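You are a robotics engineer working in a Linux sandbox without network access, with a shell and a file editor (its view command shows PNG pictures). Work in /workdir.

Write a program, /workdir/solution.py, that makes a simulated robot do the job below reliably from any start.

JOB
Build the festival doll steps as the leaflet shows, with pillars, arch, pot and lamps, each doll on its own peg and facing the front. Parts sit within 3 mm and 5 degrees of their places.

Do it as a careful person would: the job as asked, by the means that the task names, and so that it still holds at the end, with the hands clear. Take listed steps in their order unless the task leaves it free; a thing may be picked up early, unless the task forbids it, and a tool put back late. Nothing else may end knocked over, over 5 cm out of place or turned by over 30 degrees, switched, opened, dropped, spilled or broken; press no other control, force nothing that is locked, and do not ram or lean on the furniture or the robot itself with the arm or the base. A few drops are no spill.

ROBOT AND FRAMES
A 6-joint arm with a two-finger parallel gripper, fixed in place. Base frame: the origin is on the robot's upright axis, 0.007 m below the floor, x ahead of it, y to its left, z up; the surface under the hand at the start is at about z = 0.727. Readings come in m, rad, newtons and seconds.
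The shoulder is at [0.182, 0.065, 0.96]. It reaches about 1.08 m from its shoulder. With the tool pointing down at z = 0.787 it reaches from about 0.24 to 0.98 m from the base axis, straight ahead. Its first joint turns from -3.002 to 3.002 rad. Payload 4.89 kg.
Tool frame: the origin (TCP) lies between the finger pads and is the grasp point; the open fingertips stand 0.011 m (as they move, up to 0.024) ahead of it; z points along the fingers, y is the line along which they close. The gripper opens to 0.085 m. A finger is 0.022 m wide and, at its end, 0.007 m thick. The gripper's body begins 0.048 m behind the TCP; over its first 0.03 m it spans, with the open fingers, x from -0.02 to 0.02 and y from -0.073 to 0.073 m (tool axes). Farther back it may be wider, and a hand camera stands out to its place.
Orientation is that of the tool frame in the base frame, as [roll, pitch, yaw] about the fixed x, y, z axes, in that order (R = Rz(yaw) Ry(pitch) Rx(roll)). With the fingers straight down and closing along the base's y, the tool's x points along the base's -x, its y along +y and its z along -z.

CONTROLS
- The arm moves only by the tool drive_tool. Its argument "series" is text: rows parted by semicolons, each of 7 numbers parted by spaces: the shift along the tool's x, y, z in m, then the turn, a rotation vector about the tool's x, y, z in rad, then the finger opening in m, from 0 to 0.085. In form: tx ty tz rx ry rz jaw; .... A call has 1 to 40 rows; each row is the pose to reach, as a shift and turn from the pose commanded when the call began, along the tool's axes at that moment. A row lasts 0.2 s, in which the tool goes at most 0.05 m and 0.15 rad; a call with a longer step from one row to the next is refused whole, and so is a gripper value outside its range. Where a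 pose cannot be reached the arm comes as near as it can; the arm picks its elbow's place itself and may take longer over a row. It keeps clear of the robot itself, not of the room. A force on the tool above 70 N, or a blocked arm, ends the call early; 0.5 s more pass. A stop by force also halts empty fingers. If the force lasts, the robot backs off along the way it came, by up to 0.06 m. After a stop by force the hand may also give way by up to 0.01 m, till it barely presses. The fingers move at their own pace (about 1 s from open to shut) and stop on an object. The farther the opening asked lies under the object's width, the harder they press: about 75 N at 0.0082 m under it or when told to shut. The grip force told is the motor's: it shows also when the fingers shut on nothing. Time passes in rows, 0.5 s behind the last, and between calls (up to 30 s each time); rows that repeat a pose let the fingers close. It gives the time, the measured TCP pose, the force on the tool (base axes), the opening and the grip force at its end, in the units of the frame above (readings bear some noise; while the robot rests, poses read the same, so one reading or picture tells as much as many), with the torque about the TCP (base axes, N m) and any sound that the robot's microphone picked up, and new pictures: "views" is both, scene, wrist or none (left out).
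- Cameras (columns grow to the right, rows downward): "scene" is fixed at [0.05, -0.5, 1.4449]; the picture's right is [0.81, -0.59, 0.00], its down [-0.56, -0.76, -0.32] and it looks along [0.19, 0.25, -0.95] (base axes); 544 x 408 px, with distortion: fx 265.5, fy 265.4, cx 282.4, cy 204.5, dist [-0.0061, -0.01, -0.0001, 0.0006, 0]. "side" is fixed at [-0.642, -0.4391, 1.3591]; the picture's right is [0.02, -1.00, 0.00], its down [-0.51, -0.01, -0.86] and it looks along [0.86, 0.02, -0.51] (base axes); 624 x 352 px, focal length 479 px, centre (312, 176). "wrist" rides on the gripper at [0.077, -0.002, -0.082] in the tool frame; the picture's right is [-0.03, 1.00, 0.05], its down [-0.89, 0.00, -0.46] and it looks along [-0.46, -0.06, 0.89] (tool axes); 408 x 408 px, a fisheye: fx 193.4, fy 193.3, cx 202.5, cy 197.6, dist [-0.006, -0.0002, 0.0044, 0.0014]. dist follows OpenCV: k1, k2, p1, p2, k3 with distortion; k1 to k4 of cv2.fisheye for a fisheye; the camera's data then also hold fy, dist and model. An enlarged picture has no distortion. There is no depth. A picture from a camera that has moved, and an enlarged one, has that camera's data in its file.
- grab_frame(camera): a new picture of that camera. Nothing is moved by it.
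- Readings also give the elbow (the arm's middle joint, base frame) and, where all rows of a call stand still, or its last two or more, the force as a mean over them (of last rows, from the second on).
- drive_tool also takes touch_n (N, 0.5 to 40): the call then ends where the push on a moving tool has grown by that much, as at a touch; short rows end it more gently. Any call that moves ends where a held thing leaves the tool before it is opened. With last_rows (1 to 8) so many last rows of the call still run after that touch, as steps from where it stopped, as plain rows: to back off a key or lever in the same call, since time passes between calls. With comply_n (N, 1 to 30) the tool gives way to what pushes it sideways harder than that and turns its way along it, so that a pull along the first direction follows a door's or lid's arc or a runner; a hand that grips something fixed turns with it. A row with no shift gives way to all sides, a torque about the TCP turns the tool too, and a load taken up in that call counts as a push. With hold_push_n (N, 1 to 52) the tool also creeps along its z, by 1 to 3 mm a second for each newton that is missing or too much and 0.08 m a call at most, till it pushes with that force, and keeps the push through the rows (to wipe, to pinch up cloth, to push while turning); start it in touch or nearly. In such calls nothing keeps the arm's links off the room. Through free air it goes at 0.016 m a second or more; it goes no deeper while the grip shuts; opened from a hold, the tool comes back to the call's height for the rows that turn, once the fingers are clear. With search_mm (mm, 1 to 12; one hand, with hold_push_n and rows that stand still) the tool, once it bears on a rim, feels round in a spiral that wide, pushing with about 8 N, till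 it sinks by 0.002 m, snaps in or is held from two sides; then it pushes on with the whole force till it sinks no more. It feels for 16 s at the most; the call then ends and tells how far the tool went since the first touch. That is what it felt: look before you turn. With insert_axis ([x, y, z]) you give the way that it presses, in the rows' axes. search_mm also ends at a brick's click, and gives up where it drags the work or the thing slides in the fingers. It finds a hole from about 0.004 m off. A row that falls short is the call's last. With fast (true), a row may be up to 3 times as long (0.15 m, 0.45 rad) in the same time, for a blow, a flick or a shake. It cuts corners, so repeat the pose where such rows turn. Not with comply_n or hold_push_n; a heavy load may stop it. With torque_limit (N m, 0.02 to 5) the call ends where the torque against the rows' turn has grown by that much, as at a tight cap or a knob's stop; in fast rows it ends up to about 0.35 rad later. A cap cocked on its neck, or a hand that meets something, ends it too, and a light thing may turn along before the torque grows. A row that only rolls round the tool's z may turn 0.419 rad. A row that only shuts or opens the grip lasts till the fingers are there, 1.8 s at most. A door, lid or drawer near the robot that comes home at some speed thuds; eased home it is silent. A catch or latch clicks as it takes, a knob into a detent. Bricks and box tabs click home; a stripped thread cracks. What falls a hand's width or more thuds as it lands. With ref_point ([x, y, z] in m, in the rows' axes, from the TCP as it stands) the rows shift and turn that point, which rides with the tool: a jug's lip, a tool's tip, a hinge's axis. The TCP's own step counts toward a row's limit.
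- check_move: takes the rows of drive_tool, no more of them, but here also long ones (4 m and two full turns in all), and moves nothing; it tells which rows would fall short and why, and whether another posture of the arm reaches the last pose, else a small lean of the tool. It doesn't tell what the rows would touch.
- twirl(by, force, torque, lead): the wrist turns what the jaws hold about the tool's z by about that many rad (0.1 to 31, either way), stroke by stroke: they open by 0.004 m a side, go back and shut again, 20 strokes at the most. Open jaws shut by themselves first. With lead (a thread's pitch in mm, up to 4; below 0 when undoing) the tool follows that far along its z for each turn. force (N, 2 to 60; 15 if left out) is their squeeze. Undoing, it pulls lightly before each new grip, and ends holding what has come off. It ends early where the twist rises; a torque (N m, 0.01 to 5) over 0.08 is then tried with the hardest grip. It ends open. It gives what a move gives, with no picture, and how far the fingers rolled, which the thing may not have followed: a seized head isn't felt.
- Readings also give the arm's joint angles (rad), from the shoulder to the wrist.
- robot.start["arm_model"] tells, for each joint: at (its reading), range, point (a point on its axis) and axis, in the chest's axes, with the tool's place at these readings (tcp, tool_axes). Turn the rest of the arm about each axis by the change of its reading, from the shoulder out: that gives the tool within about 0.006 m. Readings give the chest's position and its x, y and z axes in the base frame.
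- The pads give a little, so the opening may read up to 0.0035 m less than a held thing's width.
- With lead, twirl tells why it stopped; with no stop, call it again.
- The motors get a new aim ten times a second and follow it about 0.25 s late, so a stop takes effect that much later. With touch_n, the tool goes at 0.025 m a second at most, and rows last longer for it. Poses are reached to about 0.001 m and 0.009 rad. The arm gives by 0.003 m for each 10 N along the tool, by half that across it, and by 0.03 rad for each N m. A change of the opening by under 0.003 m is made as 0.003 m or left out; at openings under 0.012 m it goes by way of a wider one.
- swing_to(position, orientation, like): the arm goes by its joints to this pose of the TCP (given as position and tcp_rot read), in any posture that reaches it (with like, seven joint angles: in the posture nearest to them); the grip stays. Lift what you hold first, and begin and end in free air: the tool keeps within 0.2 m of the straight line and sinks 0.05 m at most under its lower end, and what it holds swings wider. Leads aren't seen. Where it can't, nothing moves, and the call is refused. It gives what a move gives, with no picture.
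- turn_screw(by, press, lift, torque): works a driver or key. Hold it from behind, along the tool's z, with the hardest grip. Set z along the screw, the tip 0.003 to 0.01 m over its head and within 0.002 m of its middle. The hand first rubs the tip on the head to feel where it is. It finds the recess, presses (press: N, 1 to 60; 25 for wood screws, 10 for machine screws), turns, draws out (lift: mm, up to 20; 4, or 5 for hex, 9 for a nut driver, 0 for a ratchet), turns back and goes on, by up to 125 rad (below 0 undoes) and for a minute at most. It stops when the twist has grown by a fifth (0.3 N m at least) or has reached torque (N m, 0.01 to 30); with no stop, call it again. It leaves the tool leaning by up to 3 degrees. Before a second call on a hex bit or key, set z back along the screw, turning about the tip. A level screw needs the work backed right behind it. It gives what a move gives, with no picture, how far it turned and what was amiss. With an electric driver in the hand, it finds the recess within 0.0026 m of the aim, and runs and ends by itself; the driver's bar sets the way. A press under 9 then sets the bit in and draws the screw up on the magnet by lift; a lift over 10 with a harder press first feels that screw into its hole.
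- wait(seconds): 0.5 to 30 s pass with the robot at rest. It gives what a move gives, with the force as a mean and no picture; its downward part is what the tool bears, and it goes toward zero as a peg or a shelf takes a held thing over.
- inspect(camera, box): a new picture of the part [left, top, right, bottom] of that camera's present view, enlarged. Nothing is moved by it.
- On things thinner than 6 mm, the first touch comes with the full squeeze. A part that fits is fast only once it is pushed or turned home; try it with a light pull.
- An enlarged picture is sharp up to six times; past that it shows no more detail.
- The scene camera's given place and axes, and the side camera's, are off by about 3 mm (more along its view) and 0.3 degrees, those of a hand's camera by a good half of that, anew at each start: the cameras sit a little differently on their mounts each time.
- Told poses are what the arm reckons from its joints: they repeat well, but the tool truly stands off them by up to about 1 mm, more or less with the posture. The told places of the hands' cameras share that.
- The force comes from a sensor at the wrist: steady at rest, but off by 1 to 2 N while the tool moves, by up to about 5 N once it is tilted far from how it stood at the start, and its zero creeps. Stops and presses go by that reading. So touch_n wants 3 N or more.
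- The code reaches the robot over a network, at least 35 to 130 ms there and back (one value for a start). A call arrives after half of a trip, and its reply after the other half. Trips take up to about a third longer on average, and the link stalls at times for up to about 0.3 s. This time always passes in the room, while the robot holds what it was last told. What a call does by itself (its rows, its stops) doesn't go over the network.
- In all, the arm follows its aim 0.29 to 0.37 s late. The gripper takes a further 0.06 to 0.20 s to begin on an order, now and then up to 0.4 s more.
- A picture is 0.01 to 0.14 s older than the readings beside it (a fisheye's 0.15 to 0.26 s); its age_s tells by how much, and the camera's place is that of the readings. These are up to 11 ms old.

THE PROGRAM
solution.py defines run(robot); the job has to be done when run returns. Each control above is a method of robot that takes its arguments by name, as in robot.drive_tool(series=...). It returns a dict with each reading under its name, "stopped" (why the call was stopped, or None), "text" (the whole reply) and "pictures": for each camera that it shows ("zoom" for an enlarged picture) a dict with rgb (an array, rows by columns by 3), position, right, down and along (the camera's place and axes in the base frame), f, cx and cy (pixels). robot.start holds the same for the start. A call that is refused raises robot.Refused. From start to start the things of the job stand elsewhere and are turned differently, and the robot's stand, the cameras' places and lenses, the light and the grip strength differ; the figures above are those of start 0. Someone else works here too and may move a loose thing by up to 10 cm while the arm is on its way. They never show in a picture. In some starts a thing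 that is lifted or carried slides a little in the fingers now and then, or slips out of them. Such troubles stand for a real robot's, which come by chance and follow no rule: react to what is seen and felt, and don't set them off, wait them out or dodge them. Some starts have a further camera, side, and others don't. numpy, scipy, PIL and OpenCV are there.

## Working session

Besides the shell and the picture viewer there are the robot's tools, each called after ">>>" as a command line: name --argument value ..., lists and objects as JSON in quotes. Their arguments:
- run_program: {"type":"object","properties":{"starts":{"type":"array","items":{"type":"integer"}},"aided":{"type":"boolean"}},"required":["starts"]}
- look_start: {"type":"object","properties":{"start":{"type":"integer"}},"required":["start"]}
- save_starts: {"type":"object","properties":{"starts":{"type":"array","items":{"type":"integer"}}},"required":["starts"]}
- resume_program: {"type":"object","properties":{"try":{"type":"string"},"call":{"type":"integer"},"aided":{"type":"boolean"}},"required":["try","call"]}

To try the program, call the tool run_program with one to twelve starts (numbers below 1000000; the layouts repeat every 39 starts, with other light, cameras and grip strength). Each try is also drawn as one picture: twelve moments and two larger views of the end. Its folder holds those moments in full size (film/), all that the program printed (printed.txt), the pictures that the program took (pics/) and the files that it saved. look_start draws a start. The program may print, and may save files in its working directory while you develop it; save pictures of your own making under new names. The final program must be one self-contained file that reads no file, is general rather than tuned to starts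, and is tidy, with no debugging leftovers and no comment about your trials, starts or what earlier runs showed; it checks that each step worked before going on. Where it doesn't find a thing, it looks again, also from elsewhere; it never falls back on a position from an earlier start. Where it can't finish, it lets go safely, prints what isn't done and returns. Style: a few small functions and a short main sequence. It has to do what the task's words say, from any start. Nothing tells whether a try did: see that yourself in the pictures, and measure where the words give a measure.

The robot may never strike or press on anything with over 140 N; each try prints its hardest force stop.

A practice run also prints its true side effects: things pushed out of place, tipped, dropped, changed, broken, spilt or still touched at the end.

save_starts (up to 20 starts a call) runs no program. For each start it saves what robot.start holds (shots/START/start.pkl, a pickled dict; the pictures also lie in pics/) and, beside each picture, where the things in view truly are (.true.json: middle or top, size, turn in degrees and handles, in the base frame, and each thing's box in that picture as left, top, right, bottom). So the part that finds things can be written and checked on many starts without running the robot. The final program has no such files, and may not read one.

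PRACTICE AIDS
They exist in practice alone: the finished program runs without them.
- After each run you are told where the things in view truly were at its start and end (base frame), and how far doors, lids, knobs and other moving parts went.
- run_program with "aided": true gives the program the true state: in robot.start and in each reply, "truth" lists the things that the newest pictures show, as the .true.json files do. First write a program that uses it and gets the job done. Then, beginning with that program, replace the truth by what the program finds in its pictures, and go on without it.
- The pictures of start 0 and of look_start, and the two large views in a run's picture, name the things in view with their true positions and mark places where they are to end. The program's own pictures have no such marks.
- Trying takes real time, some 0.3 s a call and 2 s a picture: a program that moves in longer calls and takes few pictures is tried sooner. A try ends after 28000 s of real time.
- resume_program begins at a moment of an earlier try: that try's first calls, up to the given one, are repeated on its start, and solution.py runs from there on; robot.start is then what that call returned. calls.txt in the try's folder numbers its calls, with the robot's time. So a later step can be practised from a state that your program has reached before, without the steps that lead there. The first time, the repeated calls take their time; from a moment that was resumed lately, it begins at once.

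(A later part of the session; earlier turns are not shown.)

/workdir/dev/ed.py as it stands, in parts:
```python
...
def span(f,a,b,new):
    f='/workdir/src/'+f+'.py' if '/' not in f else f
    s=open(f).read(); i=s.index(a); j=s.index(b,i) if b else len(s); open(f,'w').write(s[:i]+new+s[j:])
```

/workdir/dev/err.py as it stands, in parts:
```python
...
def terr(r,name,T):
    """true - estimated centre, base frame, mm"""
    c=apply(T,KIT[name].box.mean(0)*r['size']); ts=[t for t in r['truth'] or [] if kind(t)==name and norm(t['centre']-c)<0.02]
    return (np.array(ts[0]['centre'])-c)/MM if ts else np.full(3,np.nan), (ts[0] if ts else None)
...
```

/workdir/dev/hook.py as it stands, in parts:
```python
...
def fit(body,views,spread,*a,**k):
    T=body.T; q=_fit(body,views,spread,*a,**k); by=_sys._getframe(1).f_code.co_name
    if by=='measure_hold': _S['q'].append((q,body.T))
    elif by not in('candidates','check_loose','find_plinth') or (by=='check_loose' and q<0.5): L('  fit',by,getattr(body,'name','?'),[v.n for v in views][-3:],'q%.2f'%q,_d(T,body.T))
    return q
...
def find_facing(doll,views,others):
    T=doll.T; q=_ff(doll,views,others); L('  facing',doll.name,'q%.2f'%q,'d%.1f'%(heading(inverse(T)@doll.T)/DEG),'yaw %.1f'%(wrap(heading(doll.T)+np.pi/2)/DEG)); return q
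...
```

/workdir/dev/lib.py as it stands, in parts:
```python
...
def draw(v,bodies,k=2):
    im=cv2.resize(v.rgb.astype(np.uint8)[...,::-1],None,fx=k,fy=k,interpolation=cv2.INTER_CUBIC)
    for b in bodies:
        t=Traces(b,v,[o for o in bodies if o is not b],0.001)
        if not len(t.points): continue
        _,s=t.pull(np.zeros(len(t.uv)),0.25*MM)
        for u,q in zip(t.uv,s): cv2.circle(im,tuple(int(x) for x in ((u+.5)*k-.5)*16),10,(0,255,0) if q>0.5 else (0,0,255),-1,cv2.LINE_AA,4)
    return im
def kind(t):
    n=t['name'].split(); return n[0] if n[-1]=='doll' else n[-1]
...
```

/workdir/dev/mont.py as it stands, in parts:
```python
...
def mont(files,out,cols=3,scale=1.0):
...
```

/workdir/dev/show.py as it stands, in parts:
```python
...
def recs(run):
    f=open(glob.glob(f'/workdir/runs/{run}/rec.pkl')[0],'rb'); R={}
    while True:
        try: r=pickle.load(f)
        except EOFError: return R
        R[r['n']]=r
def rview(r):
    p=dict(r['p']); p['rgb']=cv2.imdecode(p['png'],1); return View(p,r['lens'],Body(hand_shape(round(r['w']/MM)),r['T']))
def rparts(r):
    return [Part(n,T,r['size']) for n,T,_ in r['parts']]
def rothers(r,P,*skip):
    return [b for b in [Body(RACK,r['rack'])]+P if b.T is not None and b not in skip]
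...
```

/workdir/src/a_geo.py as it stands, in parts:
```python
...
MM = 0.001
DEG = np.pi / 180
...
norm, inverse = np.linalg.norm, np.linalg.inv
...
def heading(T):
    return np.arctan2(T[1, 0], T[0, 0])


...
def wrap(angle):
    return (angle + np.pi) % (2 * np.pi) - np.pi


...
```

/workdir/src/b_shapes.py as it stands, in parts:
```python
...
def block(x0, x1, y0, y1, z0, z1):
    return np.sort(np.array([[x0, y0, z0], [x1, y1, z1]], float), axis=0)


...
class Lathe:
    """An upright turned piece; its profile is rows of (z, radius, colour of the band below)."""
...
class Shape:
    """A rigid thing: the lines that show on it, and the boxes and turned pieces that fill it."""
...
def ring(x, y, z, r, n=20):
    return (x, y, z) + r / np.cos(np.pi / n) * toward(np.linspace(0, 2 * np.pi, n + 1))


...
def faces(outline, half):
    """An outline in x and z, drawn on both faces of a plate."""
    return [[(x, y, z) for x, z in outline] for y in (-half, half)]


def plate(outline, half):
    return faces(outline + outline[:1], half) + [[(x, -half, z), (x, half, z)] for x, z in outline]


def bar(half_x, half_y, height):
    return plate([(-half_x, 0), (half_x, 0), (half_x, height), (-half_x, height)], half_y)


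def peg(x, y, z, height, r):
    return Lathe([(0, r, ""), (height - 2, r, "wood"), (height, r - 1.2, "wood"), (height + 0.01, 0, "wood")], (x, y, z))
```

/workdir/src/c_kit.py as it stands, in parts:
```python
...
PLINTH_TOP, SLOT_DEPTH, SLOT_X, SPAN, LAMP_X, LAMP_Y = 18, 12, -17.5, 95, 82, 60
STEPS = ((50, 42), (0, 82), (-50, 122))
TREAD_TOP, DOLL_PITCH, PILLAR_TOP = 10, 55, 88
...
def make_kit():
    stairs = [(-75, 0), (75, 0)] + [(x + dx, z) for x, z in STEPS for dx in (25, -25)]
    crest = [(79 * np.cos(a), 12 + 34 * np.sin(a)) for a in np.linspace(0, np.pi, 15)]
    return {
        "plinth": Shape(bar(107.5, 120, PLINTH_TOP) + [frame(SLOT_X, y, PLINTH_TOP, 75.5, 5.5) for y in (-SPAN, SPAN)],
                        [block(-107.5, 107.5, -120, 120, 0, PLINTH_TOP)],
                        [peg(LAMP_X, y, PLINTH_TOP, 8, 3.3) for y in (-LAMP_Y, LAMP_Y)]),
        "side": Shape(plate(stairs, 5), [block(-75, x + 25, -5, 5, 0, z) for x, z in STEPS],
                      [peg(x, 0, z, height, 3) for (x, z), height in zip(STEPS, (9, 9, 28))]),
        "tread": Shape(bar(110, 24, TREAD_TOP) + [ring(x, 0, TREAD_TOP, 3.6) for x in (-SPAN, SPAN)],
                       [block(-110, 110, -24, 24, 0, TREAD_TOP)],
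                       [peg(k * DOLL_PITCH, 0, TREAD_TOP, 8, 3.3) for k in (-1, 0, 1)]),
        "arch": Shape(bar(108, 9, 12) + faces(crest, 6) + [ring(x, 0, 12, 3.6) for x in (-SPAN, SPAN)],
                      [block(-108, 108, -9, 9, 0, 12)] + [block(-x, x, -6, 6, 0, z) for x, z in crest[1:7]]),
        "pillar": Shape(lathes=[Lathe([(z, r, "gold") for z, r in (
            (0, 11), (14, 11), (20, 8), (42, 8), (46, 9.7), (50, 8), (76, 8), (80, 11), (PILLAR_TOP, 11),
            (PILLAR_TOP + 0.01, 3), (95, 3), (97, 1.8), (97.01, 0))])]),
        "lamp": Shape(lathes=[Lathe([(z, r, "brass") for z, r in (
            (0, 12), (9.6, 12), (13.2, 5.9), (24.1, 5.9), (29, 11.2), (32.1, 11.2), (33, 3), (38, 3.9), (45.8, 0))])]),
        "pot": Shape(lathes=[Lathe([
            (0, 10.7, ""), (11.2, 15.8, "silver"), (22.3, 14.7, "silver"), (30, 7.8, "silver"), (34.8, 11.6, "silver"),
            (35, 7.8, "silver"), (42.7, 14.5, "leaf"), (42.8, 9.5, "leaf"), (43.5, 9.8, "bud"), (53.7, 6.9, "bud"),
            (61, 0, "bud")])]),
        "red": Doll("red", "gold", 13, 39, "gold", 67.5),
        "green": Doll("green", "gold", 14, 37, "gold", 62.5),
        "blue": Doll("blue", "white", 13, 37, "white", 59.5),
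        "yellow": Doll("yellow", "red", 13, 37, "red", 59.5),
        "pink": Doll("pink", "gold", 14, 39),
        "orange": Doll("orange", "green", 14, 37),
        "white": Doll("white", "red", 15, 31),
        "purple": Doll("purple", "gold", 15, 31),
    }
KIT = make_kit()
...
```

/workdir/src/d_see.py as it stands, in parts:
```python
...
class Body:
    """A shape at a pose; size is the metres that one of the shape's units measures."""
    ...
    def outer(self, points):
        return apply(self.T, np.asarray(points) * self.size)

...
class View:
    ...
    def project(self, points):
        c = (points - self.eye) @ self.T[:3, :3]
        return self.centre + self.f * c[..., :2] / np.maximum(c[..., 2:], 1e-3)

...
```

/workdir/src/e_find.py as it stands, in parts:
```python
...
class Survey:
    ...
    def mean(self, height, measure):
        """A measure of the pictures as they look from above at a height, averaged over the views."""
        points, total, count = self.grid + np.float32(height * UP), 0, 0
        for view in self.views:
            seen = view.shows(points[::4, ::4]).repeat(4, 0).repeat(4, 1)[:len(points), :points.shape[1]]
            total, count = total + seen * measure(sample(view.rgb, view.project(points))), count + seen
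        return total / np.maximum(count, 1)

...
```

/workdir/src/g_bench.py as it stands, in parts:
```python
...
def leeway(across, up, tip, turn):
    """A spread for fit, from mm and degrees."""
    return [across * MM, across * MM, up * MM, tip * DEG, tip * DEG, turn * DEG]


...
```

```bash
cd /workdir && f(){ awk -F/ -v a=$2 -v b=$3 '$1>=a && $1<=b' runs/019_start$1/log.txt | grep -v "as much" | cut -c1-130; }; f 35 42 108; f 0 420 470;  f 0 485 497
```

```text
42/58   fit calibrate plinth [14, 15, 16] q0.86 [3.7 -1.1 -0.4][0.0 0.0 -0.1]
42/58   fit calibrate plinth [14, 15, 16] q0.86 [0.0 -0.0 0.0][0.0 0.0 -0.0]
45/90   fit examine side [17] q0.73 [0.3 0.1 -0.6][-0.0 -0.2 -0.3]
48/94   fit examine side [17, 18] q0.80 [-0.1 0.1 0.2][0.2 0.2 0.0]
50/94 PICK side put yaw 180 lean 0 [0 0 71] room 4.6
53/98   fit pick side [19] q0.84 [0.1 -0.1 0.0][-0.0 0.0 0.1]
57/111   width 9.9
60/115   hold side [20] free q0.94 [0.1 0.0 -0.8] final q0.92 [0.2 -0.1 -0.0] [0.0 0.1 0.0]
60/115   fit insert plinth [20] q0.92 [0.1 -0.4 0.0][0.0 0.0 -0.0]
64/122   insert from [-0.1 -0.6 15.4][0.0 -0.0 0.1] to [-0.4 -0.3 9.7] F [1.1 -0.2 0.8] STOP
66/125   hold side [21] free q0.95 [0.2 0.6 -0.8] final q0.92 [0.4 0.4 -0.0] [-0.0 0.0 0.0]
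66/125   fit insert plinth [21] q0.91 [-0.1 0.4 0.0][0.0 0.0 -0.1]
69/131   insert from [0.5 -0.0 15.1][-0.0 0.0 0.1] to [0.4 0.1 8.9] F [-0.7 -0.3 -0.1] STOP
71/133   hold side [22] free q0.95 [-0.4 0.3 -0.8] final q0.93 [-0.2 -0.0 0.0] [0.0 -0.0 0.1]
71/133   fit insert plinth [22] q0.91 [-0.0 -0.1 0.0][0.0 0.0 0.0]
74/139   insert from [-0.6 0.5 15.4][0.0 -0.0 0.0] to [-0.4 0.9 9.9] F [-0.2 -0.7 1.2] STOP
76/142   hold side [23] free q0.94 [-0.2 0.1 -0.9] final q0.92 [-0.1 0.0 0.0] [-0.1 -0.0 -0.0]
76/142   fit insert plinth [23] q0.92 [0.1 0.2 0.0][0.0 0.0 0.0]
79/148   insert from [-1.4 -0.5 15.3][0.1 -0.1 0.0] to [-1.4 -0.4 10.6] F [-0.4 -0.2 1.0] STOP
81/150   hold side [24] free q0.94 [0.1 -0.3 -0.7] final q0.92 [0.2 -0.3 -0.0] [-0.0 0.1 0.1]
81/150   fit insert plinth [24] q0.92 [-0.2 -0.2 0.0][0.0 0.0 0.0]
84/156   insert from [0.0 -1.4 15.7][-0.3 -0.1 0.1] to [-0.8 -1.5 10.3] F [0.4 0.1 0.6] STOP
86/158   hold side [25] free q0.95 [-0.1 0.7 -0.8] final q0.93 [0.1 0.5 -0.0] [-0.0 -0.1 -0.1]
86/158   fit insert plinth [25] q0.91 [0.0 0.1 0.0][0.0 0.0 -0.0]
89/164   insert from [0.6 -1.3 15.0][-0.2 0.0 -0.0] to [0.4 -1.4 10.6] F [0.7 0.2 0.3] STOP
91/166   hold side [26] free q0.95 [-0.3 -0.2 -0.8] final q0.93 [-0.2 -0.2 0.0] [0.0 0.0 -0.0]
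91/166   fit insert plinth [26] q0.91 [0.2 -0.2 0.0][0.0 0.0 -0.0]
94/173   insert from [1.5 -0.1 15.7][0.1 -0.2 -0.0] to [1.4 0.4 9.8] F [-0.4 0.5 0.8] STOP
96/175   hold side [27] free q0.94 [-0.4 -0.2 -0.7] final q0.93 [-0.2 -0.3 0.0] [-0.0 -0.0 0.0]
96/175   fit insert plinth [27] q0.91 [-0.0 -0.0 0.0][0.0 0.0 -0.0]
101/185   insert from [0.5 0.7 14.4][-0.3 0.0 -0.0] to [0.9 0.2 -0.5] F [0.1 -0.3 0.3] STOP
106/192   fit examine side [28] q0.91 [0.1 0.3 -0.4][0.3 -0.0 -0.0]
421/671   fit examine blue [89] q0.91 [0.9 1.2 2.1][-0.3 0.2 0.0]
421/671   facing blue q0.81 d-66.5 yaw 65.5
424/676   fit examine blue [89, 90] q0.82 [0.8 -1.7 -2.8][0.4 0.0 0.0]
424/676   facing blue q0.62 d-0.0 yaw 65.5
426/676 PICK blue put yaw 0 lean 15 [4 0 42] room 15.6
429/679   fit pick blue [91] q0.72 [-0.0 0.3 0.0][-0.0 0.0 0.0]
434/691   width 24.0
437/698   hold blue [92] free q0.83 [1.5 0.1 -2.0] final q0.82 [1.5 0.1 -2.0] [-0.3 -1.0 0.1]
437/698   fit insert tread [92] q0.63 [0.3 0.6 0.0][-0.0 0.0 0.0]
441/706   insert from [-0.2 -0.2 11.8][0.3 0.0 -0.3] to [-0.1 0.0 7.1] F [-0.8 -0.4 0.3] STOP
443/708   hold blue [93] free q0.82 [-0.2 0.1 0.2] final q0.81 [-0.1 0.1 0.0] [0.0 -0.1 -0.0]
443/708   fit insert tread [93] q0.75 [-0.2 1.3 0.0][0.0 -0.0 0.3]
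448/716   insert from [0.2 0.0 11.8][-0.2 0.1 0.2] to [0.3 0.0 7.6] F [-0.1 0.2 0.8] STOP
450/718   hold blue [94] free q0.82 [-0.1 0.3 0.1] final q0.83 [-0.0 0.3 0.0] [0.1 0.1 -0.0]
450/718   fit insert tread [94] q0.75 [0.0 -0.1 0.0][0.0 -0.0 0.2]
455/726   insert from [0.1 -0.5 11.0][-0.1 -0.0 0.1] to [0.3 -0.5 7.2] F [-0.5 0.5 0.5] STOP
457/728   hold blue [95] free q0.81 [-0.0 -0.2 0.2] final q0.80 [0.1 -0.2 -0.0] [-0.0 0.2 0.0]
457/728   fit insert tread [95] q0.75 [-0.1 -0.2 0.0][-0.0 -0.0 0.1]
462/738   insert from [1.0 -1.1 11.6][0.3 -0.0 0.0] to [0.7 -0.9 1.0] F [0.2 0.7 0.5] STOP
467/744   fit examine blue [96] q0.85 [0.7 0.3 1.1][-0.3 0.4 -0.0]
467/744   facing blue q0.45 d2.0 yaw -134.7
470/747   fit examine blue [96, 97] q0.83 [-1.8 0.2 -2.8][0.1 -0.8 -0.0]
470/747   facing blue q0.53 d0.0 yaw -134.7
470/747 SEATED blue [-0.4 -0.6 -0.7] tilt 0.5 turn 2.0
489/777   width 24.0
492/784   hold yellow [101] free q0.82 [1.3 -0.5 -1.2] final q0.80 [1.0 -0.6 -0.3] [-0.0 0.0 0.0]
492/784   fit insert tread [101] q0.79 [-0.4 -0.8 -0.0][-0.0 0.0 -0.3]
497/792   insert from [-1.0 1.3 10.6][-0.1 0.1 0.0] to [-0.9 1.4 6.6] F [-0.1 0.7 0.3] STOP
```

```bash
cd /workdir && cat > /tmp/a.py <<'EOF'
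from dev.show import *
ims=[]
for run,n in (('019_start0',92),('019_start0',93),('019_start35',87),('019_start35',88)):
    R=recs(run); v=rview(R[n]); st=R[n+1]; ims.append(draw(v,rothers(st,rparts(st)),2))
mont(ims,'/workdir/v/a.png',2)
EOF
./py /tmp/a.py
```

```text
(no output)
```

View /workdir/v/a.png

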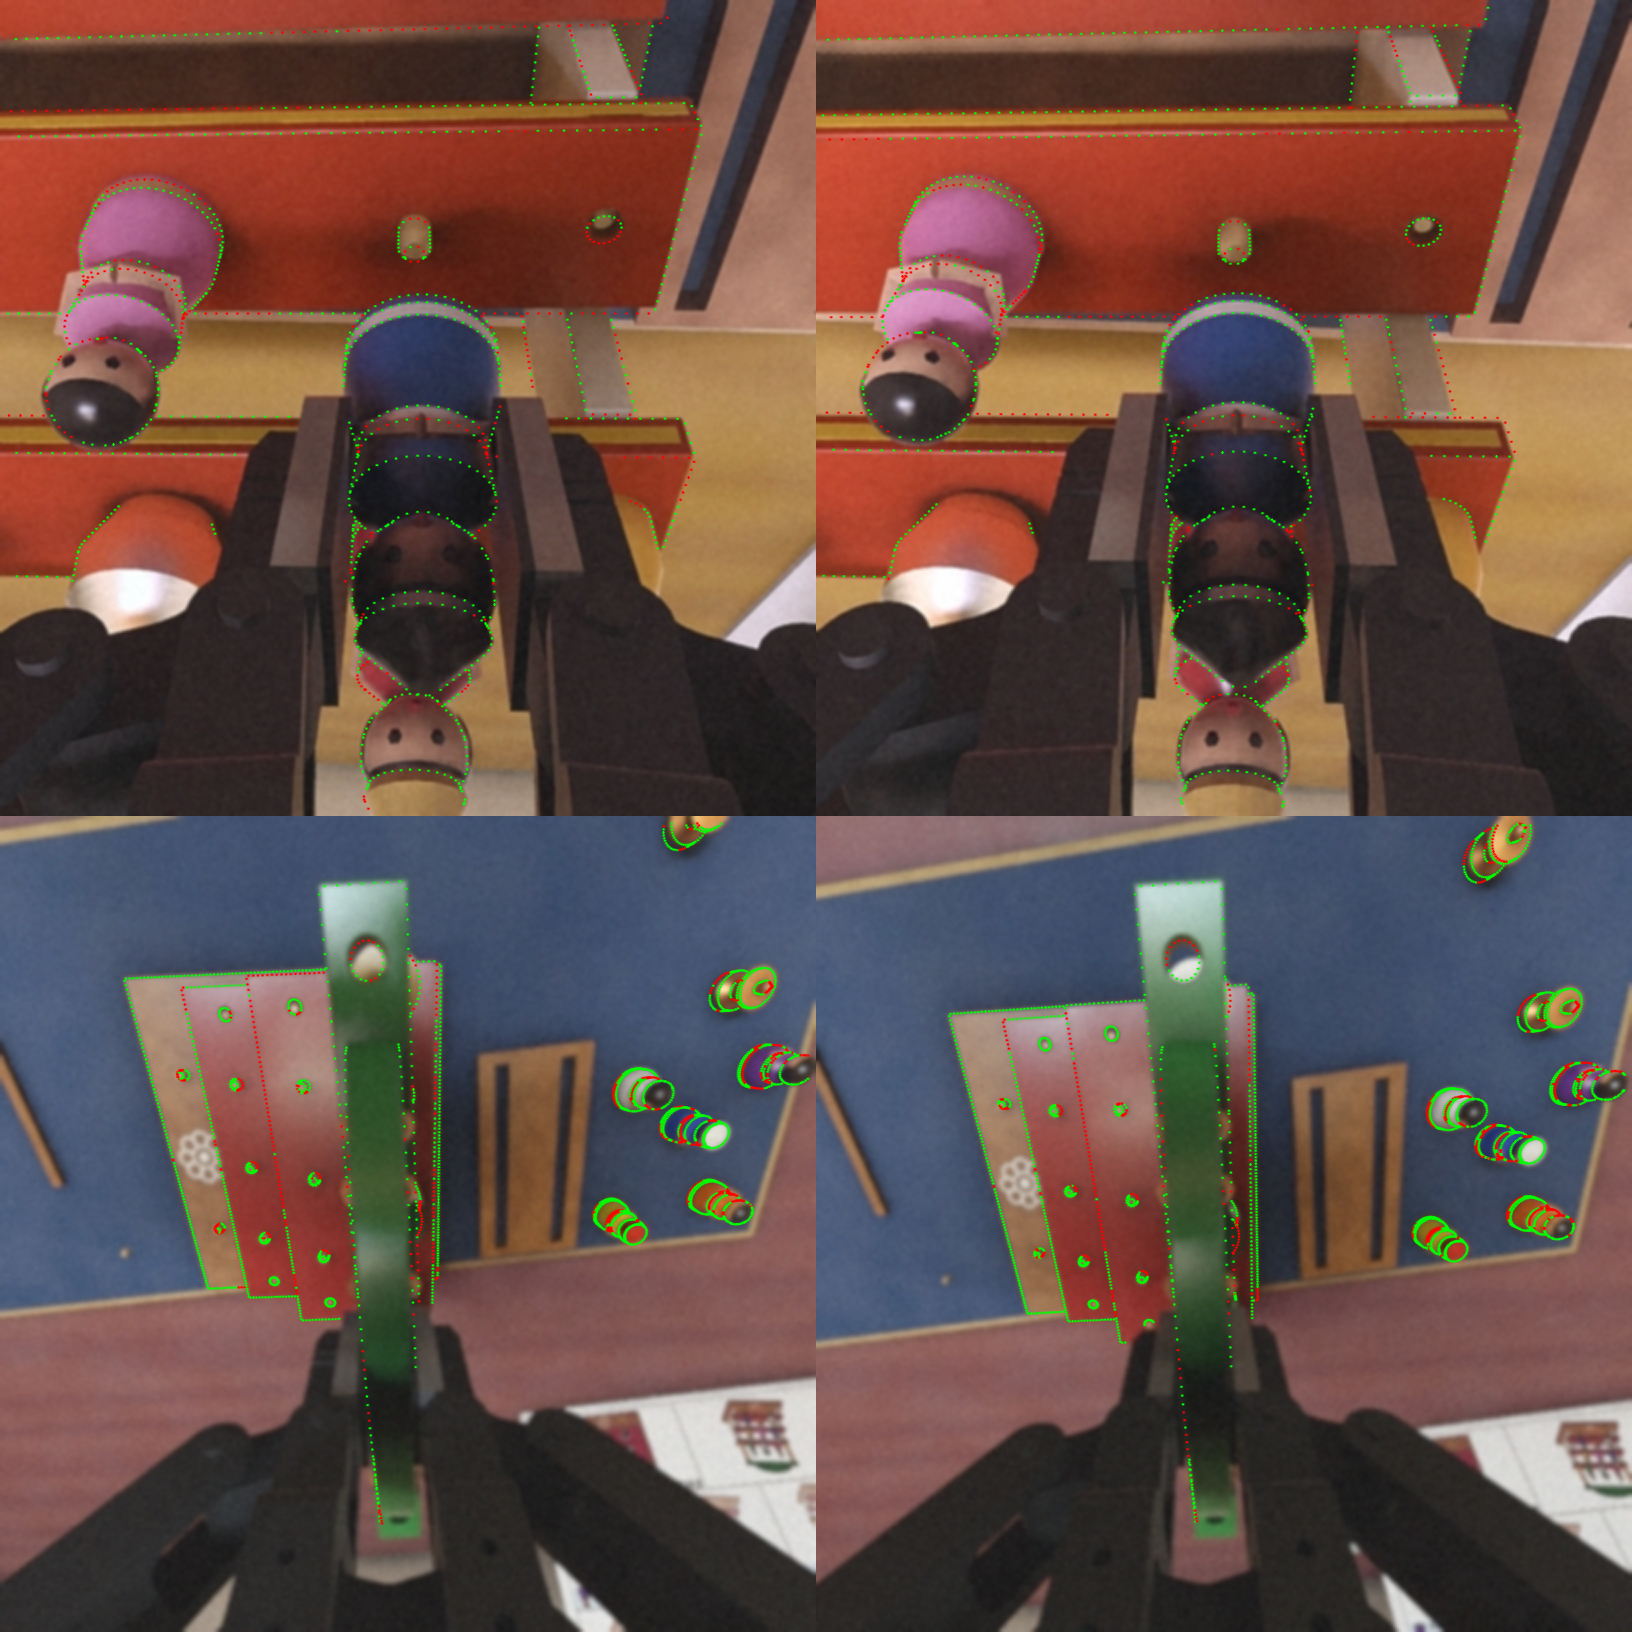

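```bash
cd /workdir && cat > dev/tune.py <<'EOF'
from dev.show import *
import re
def groups(name,runs):
    G=[]
    for run in runs:
        R=recs(run); last=None
        for l in open(f'/workdir/runs/{run}/log.txt'):
            m=re.search(r'fit examine %s \[(\d+), (\d+)\]'%name,l) or re.search(r'hold %s \[(\d+)\]'%name,l)
            if not m: continue
            ns=[int(x) for x in m.groups()]
            if ns[-1]+1 not in R or (len(ns)==1 and R[ns[0]-1]['by'].startswith('insert')): continue
            r=R[ns[-1]]; P=rparts(r); V=[rview(R[n]) for n in ns]
            if len(ns)==1:
                p=P[r['held']]
                if 'hold' in r: p.T=r['T']@r['hold']
                elif R[ns[0]+1]['by'].startswith('insert'): p.T=R[ns[0]+1]['parts'][r['held']][1]
                else: continue
            else: p=min((p for p in P if p.name==name),key=lambda p:norm(V[0].project(p.outer(p.shape.box.mean(0)))-204))
            G.append((p,V,rothers(r,P,p)))
    return G
def score(shape,G):
    s=0
    for p,V,O in G:
        b=Body(shape,p.T,p.size); O=[o for o in O if norm((o.T-p.T)[:3,3])<0.13]; s+=fit(b,V,leeway(2,2,0.7,1),2*MM,O)
    return s/len(G)
def tune(make,x,G,steps=(0.6,0.6,0.3,0.3)):
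    x=np.array(x,float); best=score(make(*x),G); print(len(G),'groups',round(best,3))
    for st in steps:
        for i in range(len(x)):
            for d in (st,-st):
                y=x.copy(); y[i]+=d; s=score(make(*y),G)
                if s>best+0.0005: x,best=y,s; break
        for p,V,O in G: p.shape=make(*x); fit(p,V,leeway(2,2,0.7,1),2*MM,O)
        print(x.round(1).tolist(),round(best,3),flush=True)
    return x
RUNS=['019_start%d'%s for s in (0,1,9,16,17,35)]
EOF
cat > /tmp/a.py <<'EOF'
from dev.tune import *
def lamp(a,b,c,d,e,f,g,h,i,j,k):
    return Shape(lathes=[Lathe([(z, r, "brass") for z, r in ((0, 12), (a, 12), (b, c), (d, c), (e, f), (g, f), (g+0.01, h), (i, j), (k, 0))])])
G=groups('lamp',RUNS); tune(lamp,[10,13.2,5.9,24,29,12,32,2.5,38,3.9,46],G)
mont([draw(V[-1],[p],1) for p,V,O in G[:4]],'/workdir/v/a1.png',4)
EOF
cat > /tmp/b.py <<'EOF'
from dev.tune import *
def pot(a,b,c,d,e,f,g,h,i,j,k,l,m,n,o,p):
    return Shape(lathes=[Lathe([(0, a, ""), (b, 16, "silver"), (c, d, "silver"), (e, f, "silver"), (g, h, "silver"),
            (g+.01, i, "silver"), (j, k, "leaf"), (j+.01, l, "leaf"), (max(m,j+.02), n, "bud"), (o, p, "bud"),(61, 0, "bud")])])
G=groups('pot',RUNS); tune(pot,[10.7,11.2,22.3,14.7,30,7.8,34.8,11.6,7.8,42.7,14.5,9.5,44,9.8,53.7,6.9],G)
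mont([draw(V[-1],[p],1) for p,V,O in G[:4]],'/workdir/v/a2.png',4)
EOF
(time ./py /tmp/a.py) > /tmp/a.out 2>&1 & ./py /tmp/b.py; wait; cat /tmp/a.out; ./py -c "
import cv2,numpy as np
cv2.imwrite('v/a.png',np.vstack([cv2.imread('v/a1.png'),cv2.imread('v/a2.png')]))"
```

```text
12 groups 0.619
[10.7, 11.2, 21.7, 15.3, 29.4, 7.8, 34.8, 11.6, 7.8, 42.7, 14.5, 9.5, 44.0, 9.8, 54.3, 6.9] 0.669
[10.7, 11.2, 22.3, 15.9, 29.4, 7.8, 34.8, 11.6, 7.2, 42.7, 13.9, 9.5, 43.4, 9.8, 54.3, 6.9] 0.708
[10.7, 11.2, 22.0, 15.9, 29.4, 7.8, 34.8, 11.6, 6.9, 43.0, 13.9, 9.5, 43.1, 9.8, 54.6, 6.9] 0.718
[10.7, 11.2, 21.7, 15.9, 29.4, 7.8, 34.8, 11.6, 6.9, 43.0, 13.9, 9.5, 43.1, 9.8, 54.6, 6.9] 0.721
10 groups 0.811
[9.4, 12.6, 5.9, 24.0, 29.0, 12.0, 32.0, 2.5, 38.0, 3.9, 46.0] 0.843
[8.8, 13.2, 5.9, 24.0, 29.0, 12.0, 32.0, 2.5, 37.4, 3.9, 46.0] 0.867
[8.8, 12.9, 5.9, 24.0, 29.0, 12.0, 32.0, 2.5, 37.4, 3.9, 46.0] 0.87
[8.8, 12.9, 5.9, 23.7, 29.0, 12.0, 32.0, 2.5, 37.4, 3.9, 46.3] 0.872

real	0m14.954s
user	0m14.726s
sys	0m0.168s
```

View /workdir/v/a.png

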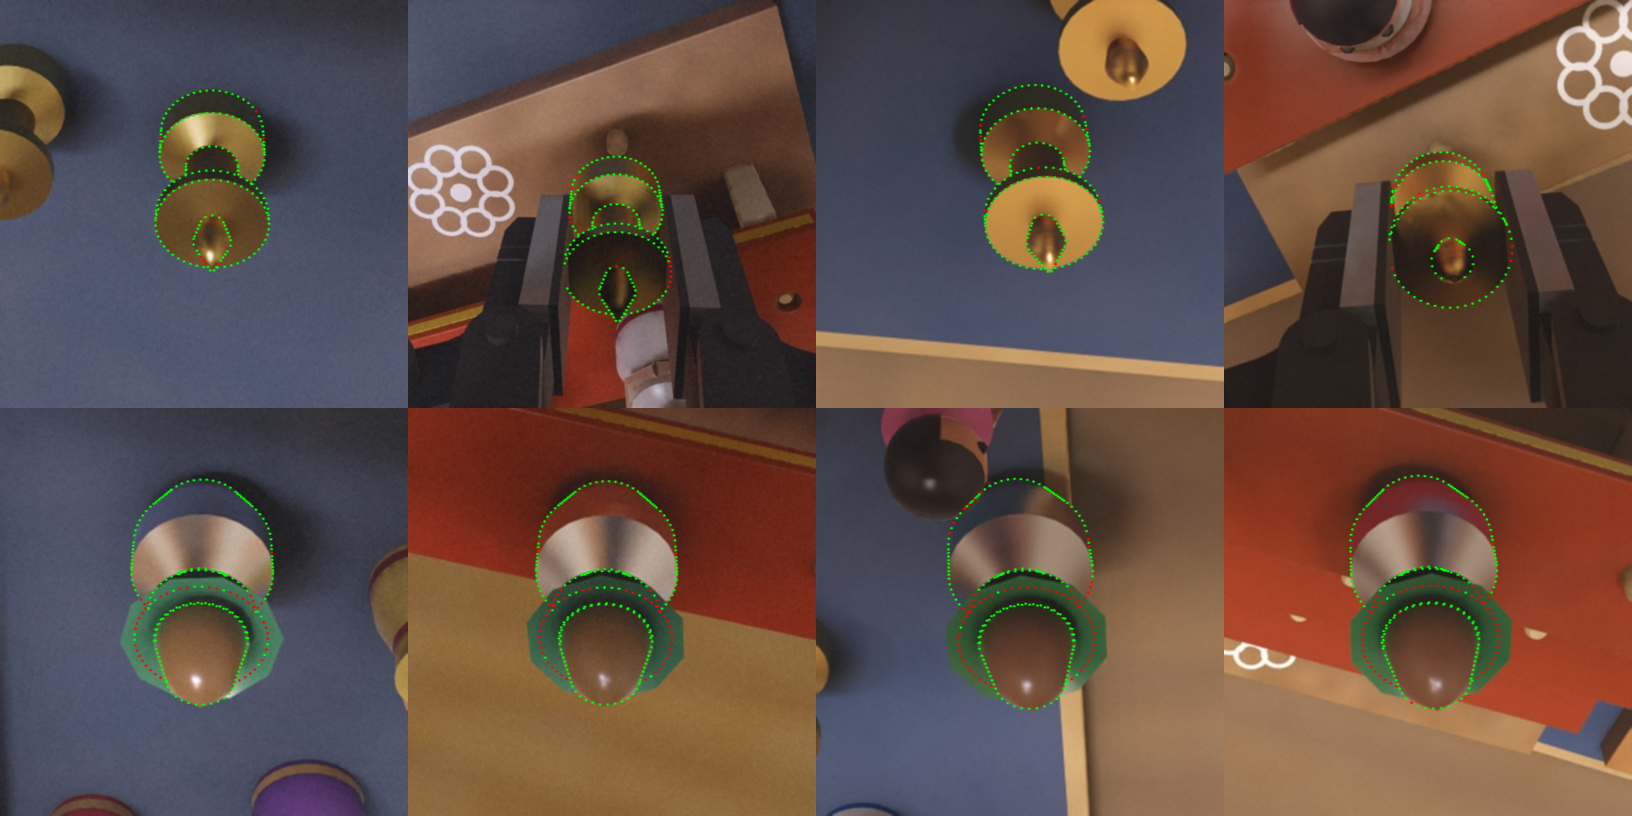

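```bash
cd /workdir && cat > /tmp/a.py <<'EOF'
from dev.tune import *
def pot(a,b,c,e,f,g,h,i,j,k,l,m,n,o,p):
    return Shape(lathes=[Lathe([(0, a, ""), (b, 16, "m"), (c, 16, "m"), (e, f, "silver"), (g, h, "silver"),
            (g+.01, i, "silver"), (j, k, "leaf"), (j+.01, l, "leaf"), (max(m,j+.02), n, "bud"), (o, p, "bud"),(61, 0, "bud")])])
G=groups('pot',RUNS); tune(pot,[10.7,11.2,22,29.4,7.8,34.8,11.6,7,43,16,9.5,46,9.8,54.6,6.9],G)
ims=[draw(V[-1],[p],1) for p,V,O in G[:2]]
def pillar(a,b,c,d,e,f,g,h,i):
    return Shape(lathes=[Lathe([(z, r, "gold") for z, r in ((0, 11), (a, 11), (b, c), (d, c), (e, f), (g, c), (h, c), (i, 11), (PILLAR_TOP, 11),(PILLAR_TOP + 0.01, 3), (95, 3), (97, 1.8), (97.01, 0))])])
G=groups('pillar',RUNS[:4]); tune(pillar,[14,20,8,42,46,9.7,50,76,80],G)
ims+=[draw(V[-1],[p],1) for p,V,O in G[:2]]
def arch(a,b,c,d,e,f,g):
    crest = [(a * np.cos(t), c + b * np.sin(t)) for t in np.linspace(0, np.pi, 15)]
    return Shape(bar(d, e, c) + faces(crest, f) + [ring(x, 0, c, g) for x in (-SPAN, SPAN)],[block(-d, d, -e, e, 0, c)] + [block(-x, x, -f, f, 0, z) for x, z in crest[1:7]])
G=groups('arch',RUNS); tune(arch,[79,34,12,108,9,6,3.8],G)
ims+=[draw(V[-1],[p],1) for p,V,O in G[:4]]
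mont(ims,'/workdir/v/a1.png',4)
EOF
cat > /tmp/b.py <<'EOF'
from dev.tune import *
def tread(a,b,c,d,e,f,g):
    return Shape(bar(e, f, TREAD_TOP) + faces([(-a,b),(a,b),(a,c),(-a,c),(-a,b)],f+.01)+[ring(x, 0, TREAD_TOP, d) for x in (-SPAN, SPAN)],
                       [block(-e, e, -f, f, 0, TREAD_TOP)],[peg(k * DOLL_PITCH, 0, TREAD_TOP, 8, g) for k in (-1, 0, 1)])
G=groups('tread',RUNS)[::3]; tune(tread,[108,2.5,7.5,3.8,110,24,3.3],G)
ims=[draw(V[-1],[p],1) for p,V,O in G[:2]]
def side(a,b,c,d,e,f):
    stairs = [(-a, 0), (a, 0)] + [(np.clip(x + dx,-a,a), z) for x, z in STEPS for dx in (25, -25)]
    return Shape(plate(stairs, b), [block(-a, min(a,x + 25), -b, b, 0, z) for x, z in STEPS],[peg(x, 0, z, height, c) for (x, z), height in zip(STEPS, (d, e, f))])
G=groups('side',RUNS)[::2]; tune(side,[75,5,3,9,9,28],G,(.3,.3))
ims+=[draw(V[-1],[p],1) for p,V,O in G[:2]]
mont(ims,'/workdir/v/a2.png',4)
for s in (16,3,5):
    T=json.load(open(f'shots/{s}/pics/000_scene.true.json'))['things']; k=[t for t in T if 'plinth' in t['name']][0]['size'][0]/240
    print([(t['name'],(np.array(t['size'])/k).round(1).tolist()) for t in T if kind(t) in('pot','lamp','arch')])
EOF
./py /tmp/a.py > /tmp/a.out 2>&1 & ./py /tmp/b.py; wait; cat /tmp/a.out; ./py -c "
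import cv2,numpy as np
cv2.imwrite('v/a.png',np.vstack([cv2.imread('v/a1.png'),cv2.imread('v/a2.png')]))"
```

```text
13 groups 0.803
[108.0, 1.9, 8.1, 3.8, 110.0, 24.0, 3.3] 0.816
[108.0, 1.3, 8.7, 3.8, 110.0, 24.0, 3.3] 0.833
[108.3, 1.3, 9.0, 3.8, 110.0, 23.7, 3.3] 0.838
[108.3, 1.0, 9.0, 3.8, 110.0, 23.7, 3.3] 0.84
14 groups 0.827
[74.7, 5.0, 3.0, 9.3, 9.3, 28.3] 0.834
[75.0, 5.0, 3.0, 9.6, 9.3, 28.3] 0.852
[('green arch', [216.5, 18.4, 46.0]), ('silver toy pot', [31.7, 31.7, 61.3])]
[('green arch', [215.9, 18.1, 46.2])]
[('green arch', [216.3, 17.5, 46.4])]
12 groups 0.8
[10.7, 11.2, 21.4, 29.4, 7.8, 34.8, 11.6, 7.6, 43.0, 16.6, 9.5, 45.4, 9.2, 54.0, 6.9] 0.889
[10.7, 11.2, 20.8, 29.4, 7.8, 34.8, 11.6, 7.6, 43.0, 16.6, 9.5, 46.0, 9.2, 54.0, 6.9] 0.892
[10.7, 11.2, 21.1, 29.4, 7.8, 34.8, 11.6, 7.6, 43.0, 16.6, 9.8, 46.3, 9.2, 54.0, 6.9] 0.896
[10.7, 11.2, 21.1, 29.4, 7.8, 34.5, 11.6, 7.6, 43.0, 16.6, 9.8, 46.3, 9.2, 54.0, 6.9] 0.897
16 groups 0.831
[13.4, 19.4, 8.0, 41.4, 46.0, 9.7, 50.0, 76.0, 80.6] 0.864
[12.8, 20.0, 8.0, 40.8, 45.4, 9.7, 50.6, 76.0, 81.2] 0.891
[12.5, 20.0, 8.0, 40.8, 45.4, 10.0, 50.6, 76.0, 81.5] 0.902
[12.5, 20.0, 8.0, 40.8, 45.7, 10.0, 50.6, 76.0, 81.8] 0.907
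12 groups 0.865
[79.6, 34.6, 11.4, 108.0, 9.0, 6.0, 3.8] 0.89
[79.6, 34.0, 11.4, 108.0, 9.0, 6.0, 3.8] 0.891
[79.9, 34.0, 11.1, 108.0, 9.0, 6.0, 3.8] 0.895
[79.9, 34.0, 11.1, 108.0, 9.0, 6.0, 3.8] 0.895
```

View /workdir/v/a.png

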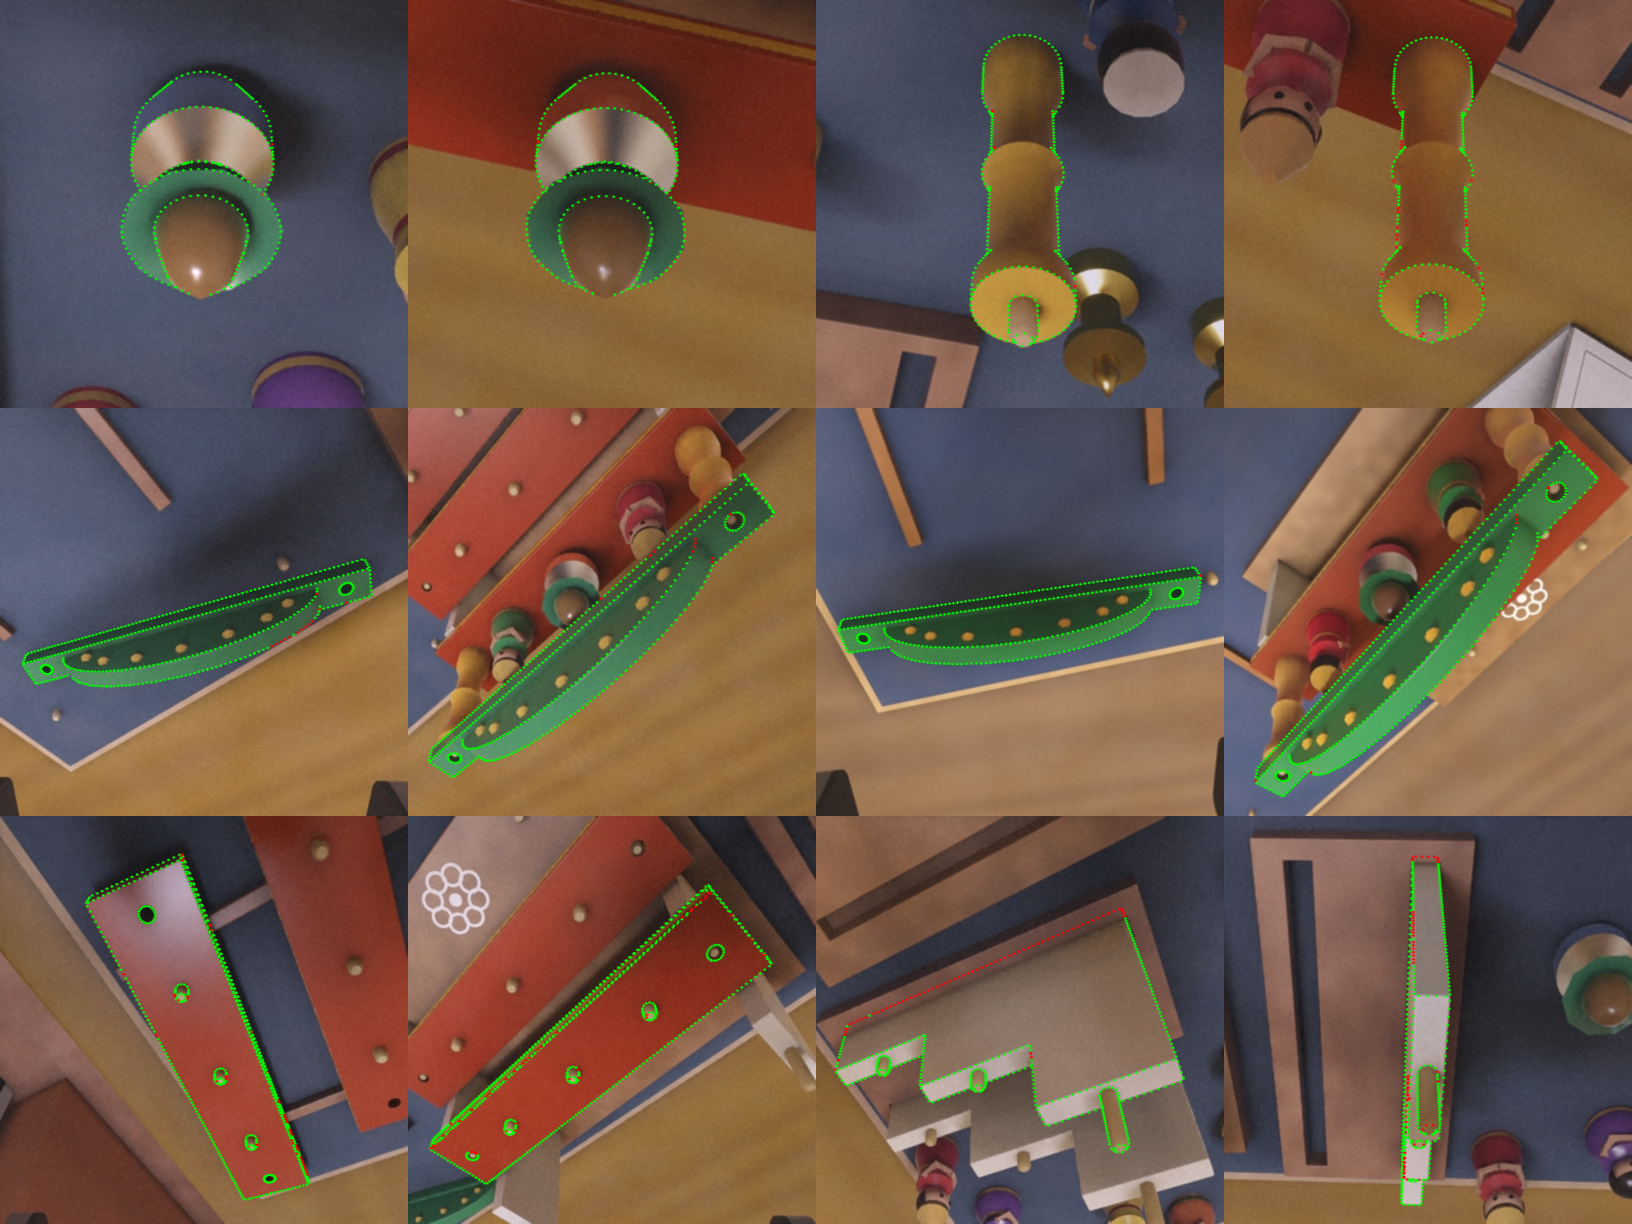

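```bash
cd /workdir && cat > /tmp/e.py <<'EOF'
from dev.ed import *
span('c_kit','        "pillar": Shape(','        "red": Doll','''        "pillar": Shape(lathes=[Lathe([(z, r, "gold") for z, r in (
            (0, 11), (12.3, 11), (20, 8), (40.8, 8), (45.7, 10), (50.6, 8), (76, 8), (82, 11), (PILLAR_TOP, 11),
            (PILLAR_TOP + 0.01, 3), (95, 3), (97, 1.8), (97.01, 0))])]),
        "lamp": Shape(lathes=[Lathe([(z, r, "brass") for z, r in (
            (0, 12), (9, 12), (13, 6), (24, 6), (29, 12), (32, 12), (32.01, 2.5), (37.4, 3.9), (46, 0))])]),
        "pot": Shape(lathes=[Lathe([
            (0, 10.7, ""), (11.2, 16, "mirror"), (21.1, 16, "mirror"), (29.4, 7.8, "silver"), (34.5, 11.6, "mirror"),
            (34.6, 7.6, "silver"), (43, 16.5, "leaf"), (43.1, 9.8, "leaf"), (46.3, 9.4, "bud"), (54, 6.9, "bud"),
            (61, 0, "bud")])]),
''')
sub('c_kit','crest = [(79 *','crest = [(80 *')
sub('c_kit','ring(x, 0, 12, 3.6)','ring(x, 0, 12, 3.8)')
sub('c_kit','''Shape(bar(110, 24, TREAD_TOP) + [ring(x, 0, TREAD_TOP, 3.6) for x in (-SPAN, SPAN)],''','''Shape(bar(110, 24, TREAD_TOP) + trim + [ring(x, 0, TREAD_TOP, 3.8) for x in (-SPAN, SPAN)],''')
sub('c_kit','''    return {
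        "plinth"''','''    trim = faces([(-108, 2.5), (108, 2.5), (108, 7.5), (-108, 7.5), (-108, 2.5)], 24)
    return {
        "plinth"''')
EOF
./py /tmp/e.py
cat > /tmp/a.py <<'EOF'
from dev.tune import *
import dev.tune as tn
D={"red":("red", "gold", 13, 39, "gold", 67.5),"green":("green", "gold", 14, 37, "gold", 62.5),"blue":("blue", "white", 13, 37, "white", 59.5),"yellow":("yellow", "red", 13, 37, "red", 59.5),"pink":("pink", "gold", 14, 39,None,0),"orange":("orange", "green", 14, 37,None,0),"white":("white", "red", 15, 31,None,0),"purple":("purple", "gold", 15, 31,None,0)}
def mk(dr,b0,b1,sk,wz,wh,wr,sz,sr,nr,hz,hr,hr2,t0,t1,tr,tt):
  out={}
  for k,(dress, band, radius, neck, hat, height) in D.items():
    radius+=dr; waist=.625*neck+wz; head=neck+hz
    rows = [(0, radius, ""), (b0, radius, dress), (b1, radius, band), (sk, radius, dress),(waist - wh, wr, dress), (waist + wh, wr, band), (neck - sz, sr, dress),(neck, nr, dress)]
    for angle in np.arange(-45, 31 if hat else 91, 15):
        r = hr-.25 if angle < -30 else hr if angle < 15 else hr2
        rows.append((head + r * np.sin(angle * DEG), r * np.cos(angle * DEG), "head"))
    if hat: rows += [(head + t0, 8, "head"), (head + t1, tr, hat), (height, tt, hat), (height + 0.01, 0, hat)]
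    out[k]=Shape(lathes=[Lathe(rows)])
  return out
G=[g for k in D for g in groups(k,RUNS[:5])[::4]]
def sc(S):
    return np.mean([fit(Body(S[p.name],p.T,p.size),V,leeway(2,2,.7,1),2*MM,[o for o in O if norm((o.T-p.T)[:3,3])<0.08]) for p,V,O in G])
x=np.array([0,2,5,11,0,1.3,9.9,5,10.7,4.8,8.5,9.45,9.7,5.7,7.7,8.7,2]); best=sc(mk(*x)); print(len(G),best)
for st in (.4,.4,.2,.2):
    for i in range(len(x)):
        for d in (st,-st):
            y=x.copy(); y[i]+=d; s=sc(mk(*y))
            if s>best+.0005: x,best=y,s; break
    print(x.round(2).tolist(),best,flush=True)
S=mk(*x); ims={}
for p,V,O in G:
    p.shape=S[p.name]; fit(p,V,leeway(2,2,.7,1),2*MM,O)
    if len(V)==2: ims.setdefault(p.name,draw(V[-1],[p],2)[100:716,200:616])
mont(list(ims.values()),'/workdir/v/a.png',4)
EOF
cat > dev/face.py <<'EOF'
from dev.err import *
import re,os
def data(runs):
    out=[]
    for run in runs:
        R=recs(run); last=None
        L=[re.search(r'fit examine (\w+) \[(\d+), (\d+)(?:, (\d+))?\]',l) for l in open(f'/workdir/runs/{run}/log.txt')]; L=[m for m in L if m and isinstance(KIT[m[1]],Doll)]
        for m,nx in zip(L,L[1:]+[None]):
            if nx and nx[2]==m[2]: continue
            ns=[int(x) for x in m.groups()[1:] if x]; r=R[ns[-1]]; P=rparts(r); p=[p for p in P if p.name==m[1]][0]
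            e,t=terr(r,p.name,p.T)
            if t: out.append((run,ns,p,[rview(R[n]) for n in ns],[o for o in rothers(r,P,p) if norm((o.T-p.T)[:3,3])<.15],(t['yaw']-90)*DEG))
    return out
if __name__=='__main__':
    E={}
    for run,ns,p,V,O,yaw in data(sys.argv[1:]):
        fit(p,V,leeway(3,2,1,0),6*MM,O); q=find_facing(p,V,O); E.setdefault(p.name,[]).append('%.1f(%.2f)'%(wrap(heading(p.T)-yaw)/DEG,q)+('@%s:%d'%(run[9:],ns[0]) if abs(wrap(heading(p.T)-yaw))>2.4*DEG else ''))
    for k in E: print(k,*E[k])
EOF
./py /tmp/a.py > /tmp/a.out 2>&1 & ./py dev/face.py 019_start{0,1,9,16,17,35}; wait; cat /tmp/a.out
```

```text
red 0.0(0.53) -0.1(0.65) 1.0(0.75) -1.0(0.82) -0.5(0.85) 1.7(0.79) -1.0(0.55) -0.2(0.64) -0.5(0.85) -0.2(0.81) 0.0(0.76) 2.1(0.85)
pink 2.5(0.72)@0:83 0.3(0.52) 0.0(0.88) 2.1(0.83) -0.5(0.85) -0.3(0.79) 5.0(0.65)@16:88 -0.3(0.61) -0.0(0.64) 0.0(0.90) 2.8(0.81)@17:93
blue -1.5(0.62) 0.3(0.53) 1.5(0.82) -1.7(0.79) 1.1(0.84) 2.0(0.89) -1.0(0.77) 0.0(0.46) 0.2(0.50) -0.5(0.79) 0.1(0.80) 2.1(0.78)
yellow 2.5(0.74)@0:98 0.2(0.57) -0.7(0.66) 0.5(0.88) -0.7(0.85) -0.0(0.88) -1.9(0.79) 2.5(0.69)@16:105 -1.0(0.64) 1.0(0.85) -0.3(0.80)
orange 1.0(0.59) -0.1(0.53) -1.0(0.77) 1.3(0.74) 2.0(0.72) 1.5(0.83) -1.1(0.75) 51.5(0.61)@16:112 0.4(0.58) 0.0(0.61) -0.5(0.87) 1.6(0.73)
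white -1.5(0.66) 0.6(0.47) -1.5(0.84) 2.1(0.76) -0.7(0.78) 2.1(0.76) -0.5(0.78) 0.0(0.86) -1.0(0.79) 4.5(0.54)@16:122 -0.4(0.47) 0.8(0.48) -1.0(0.80) 1.7(0.77) 0.4(0.78) -0.3(0.78)
purple -2.0(0.43) -0.0(0.52) 0.0(0.82) -0.4(0.78) 0.0(0.92) -1.7(0.74) 0.5(0.62) -0.3(0.49) -0.5(0.85) 2.0(0.78)
29 0.8031665930805951
[0.0, 1.6, 4.6, 11.0, 0.4, 1.7, 10.3, 5.0, 11.1, 4.8, 8.5, 9.45, 9.7, 5.7, 8.1, 9.1, 2.0] 0.835125722777638
[0.0, 1.6, 4.6, 11.0, 0.8, 2.1, 9.9, 5.0, 11.1, 4.8, 8.5, 9.45, 9.7, 5.7, 8.1, 9.1, 2.0] 0.8473838067460222
[0.0, 1.4, 4.4, 11.0, 0.8, 2.3, 9.9, 5.0, 11.1, 4.8, 8.5, 9.65, 9.7, 5.7, 8.1, 9.1, 2.0] 0.8514893257904693
[0.0, 1.4, 4.4, 11.0, 0.8, 2.5, 9.9, 5.0, 11.1, 4.8, 8.5, 9.65, 9.7, 5.7, 8.1, 9.1, 2.0] 0.8526276112934
```

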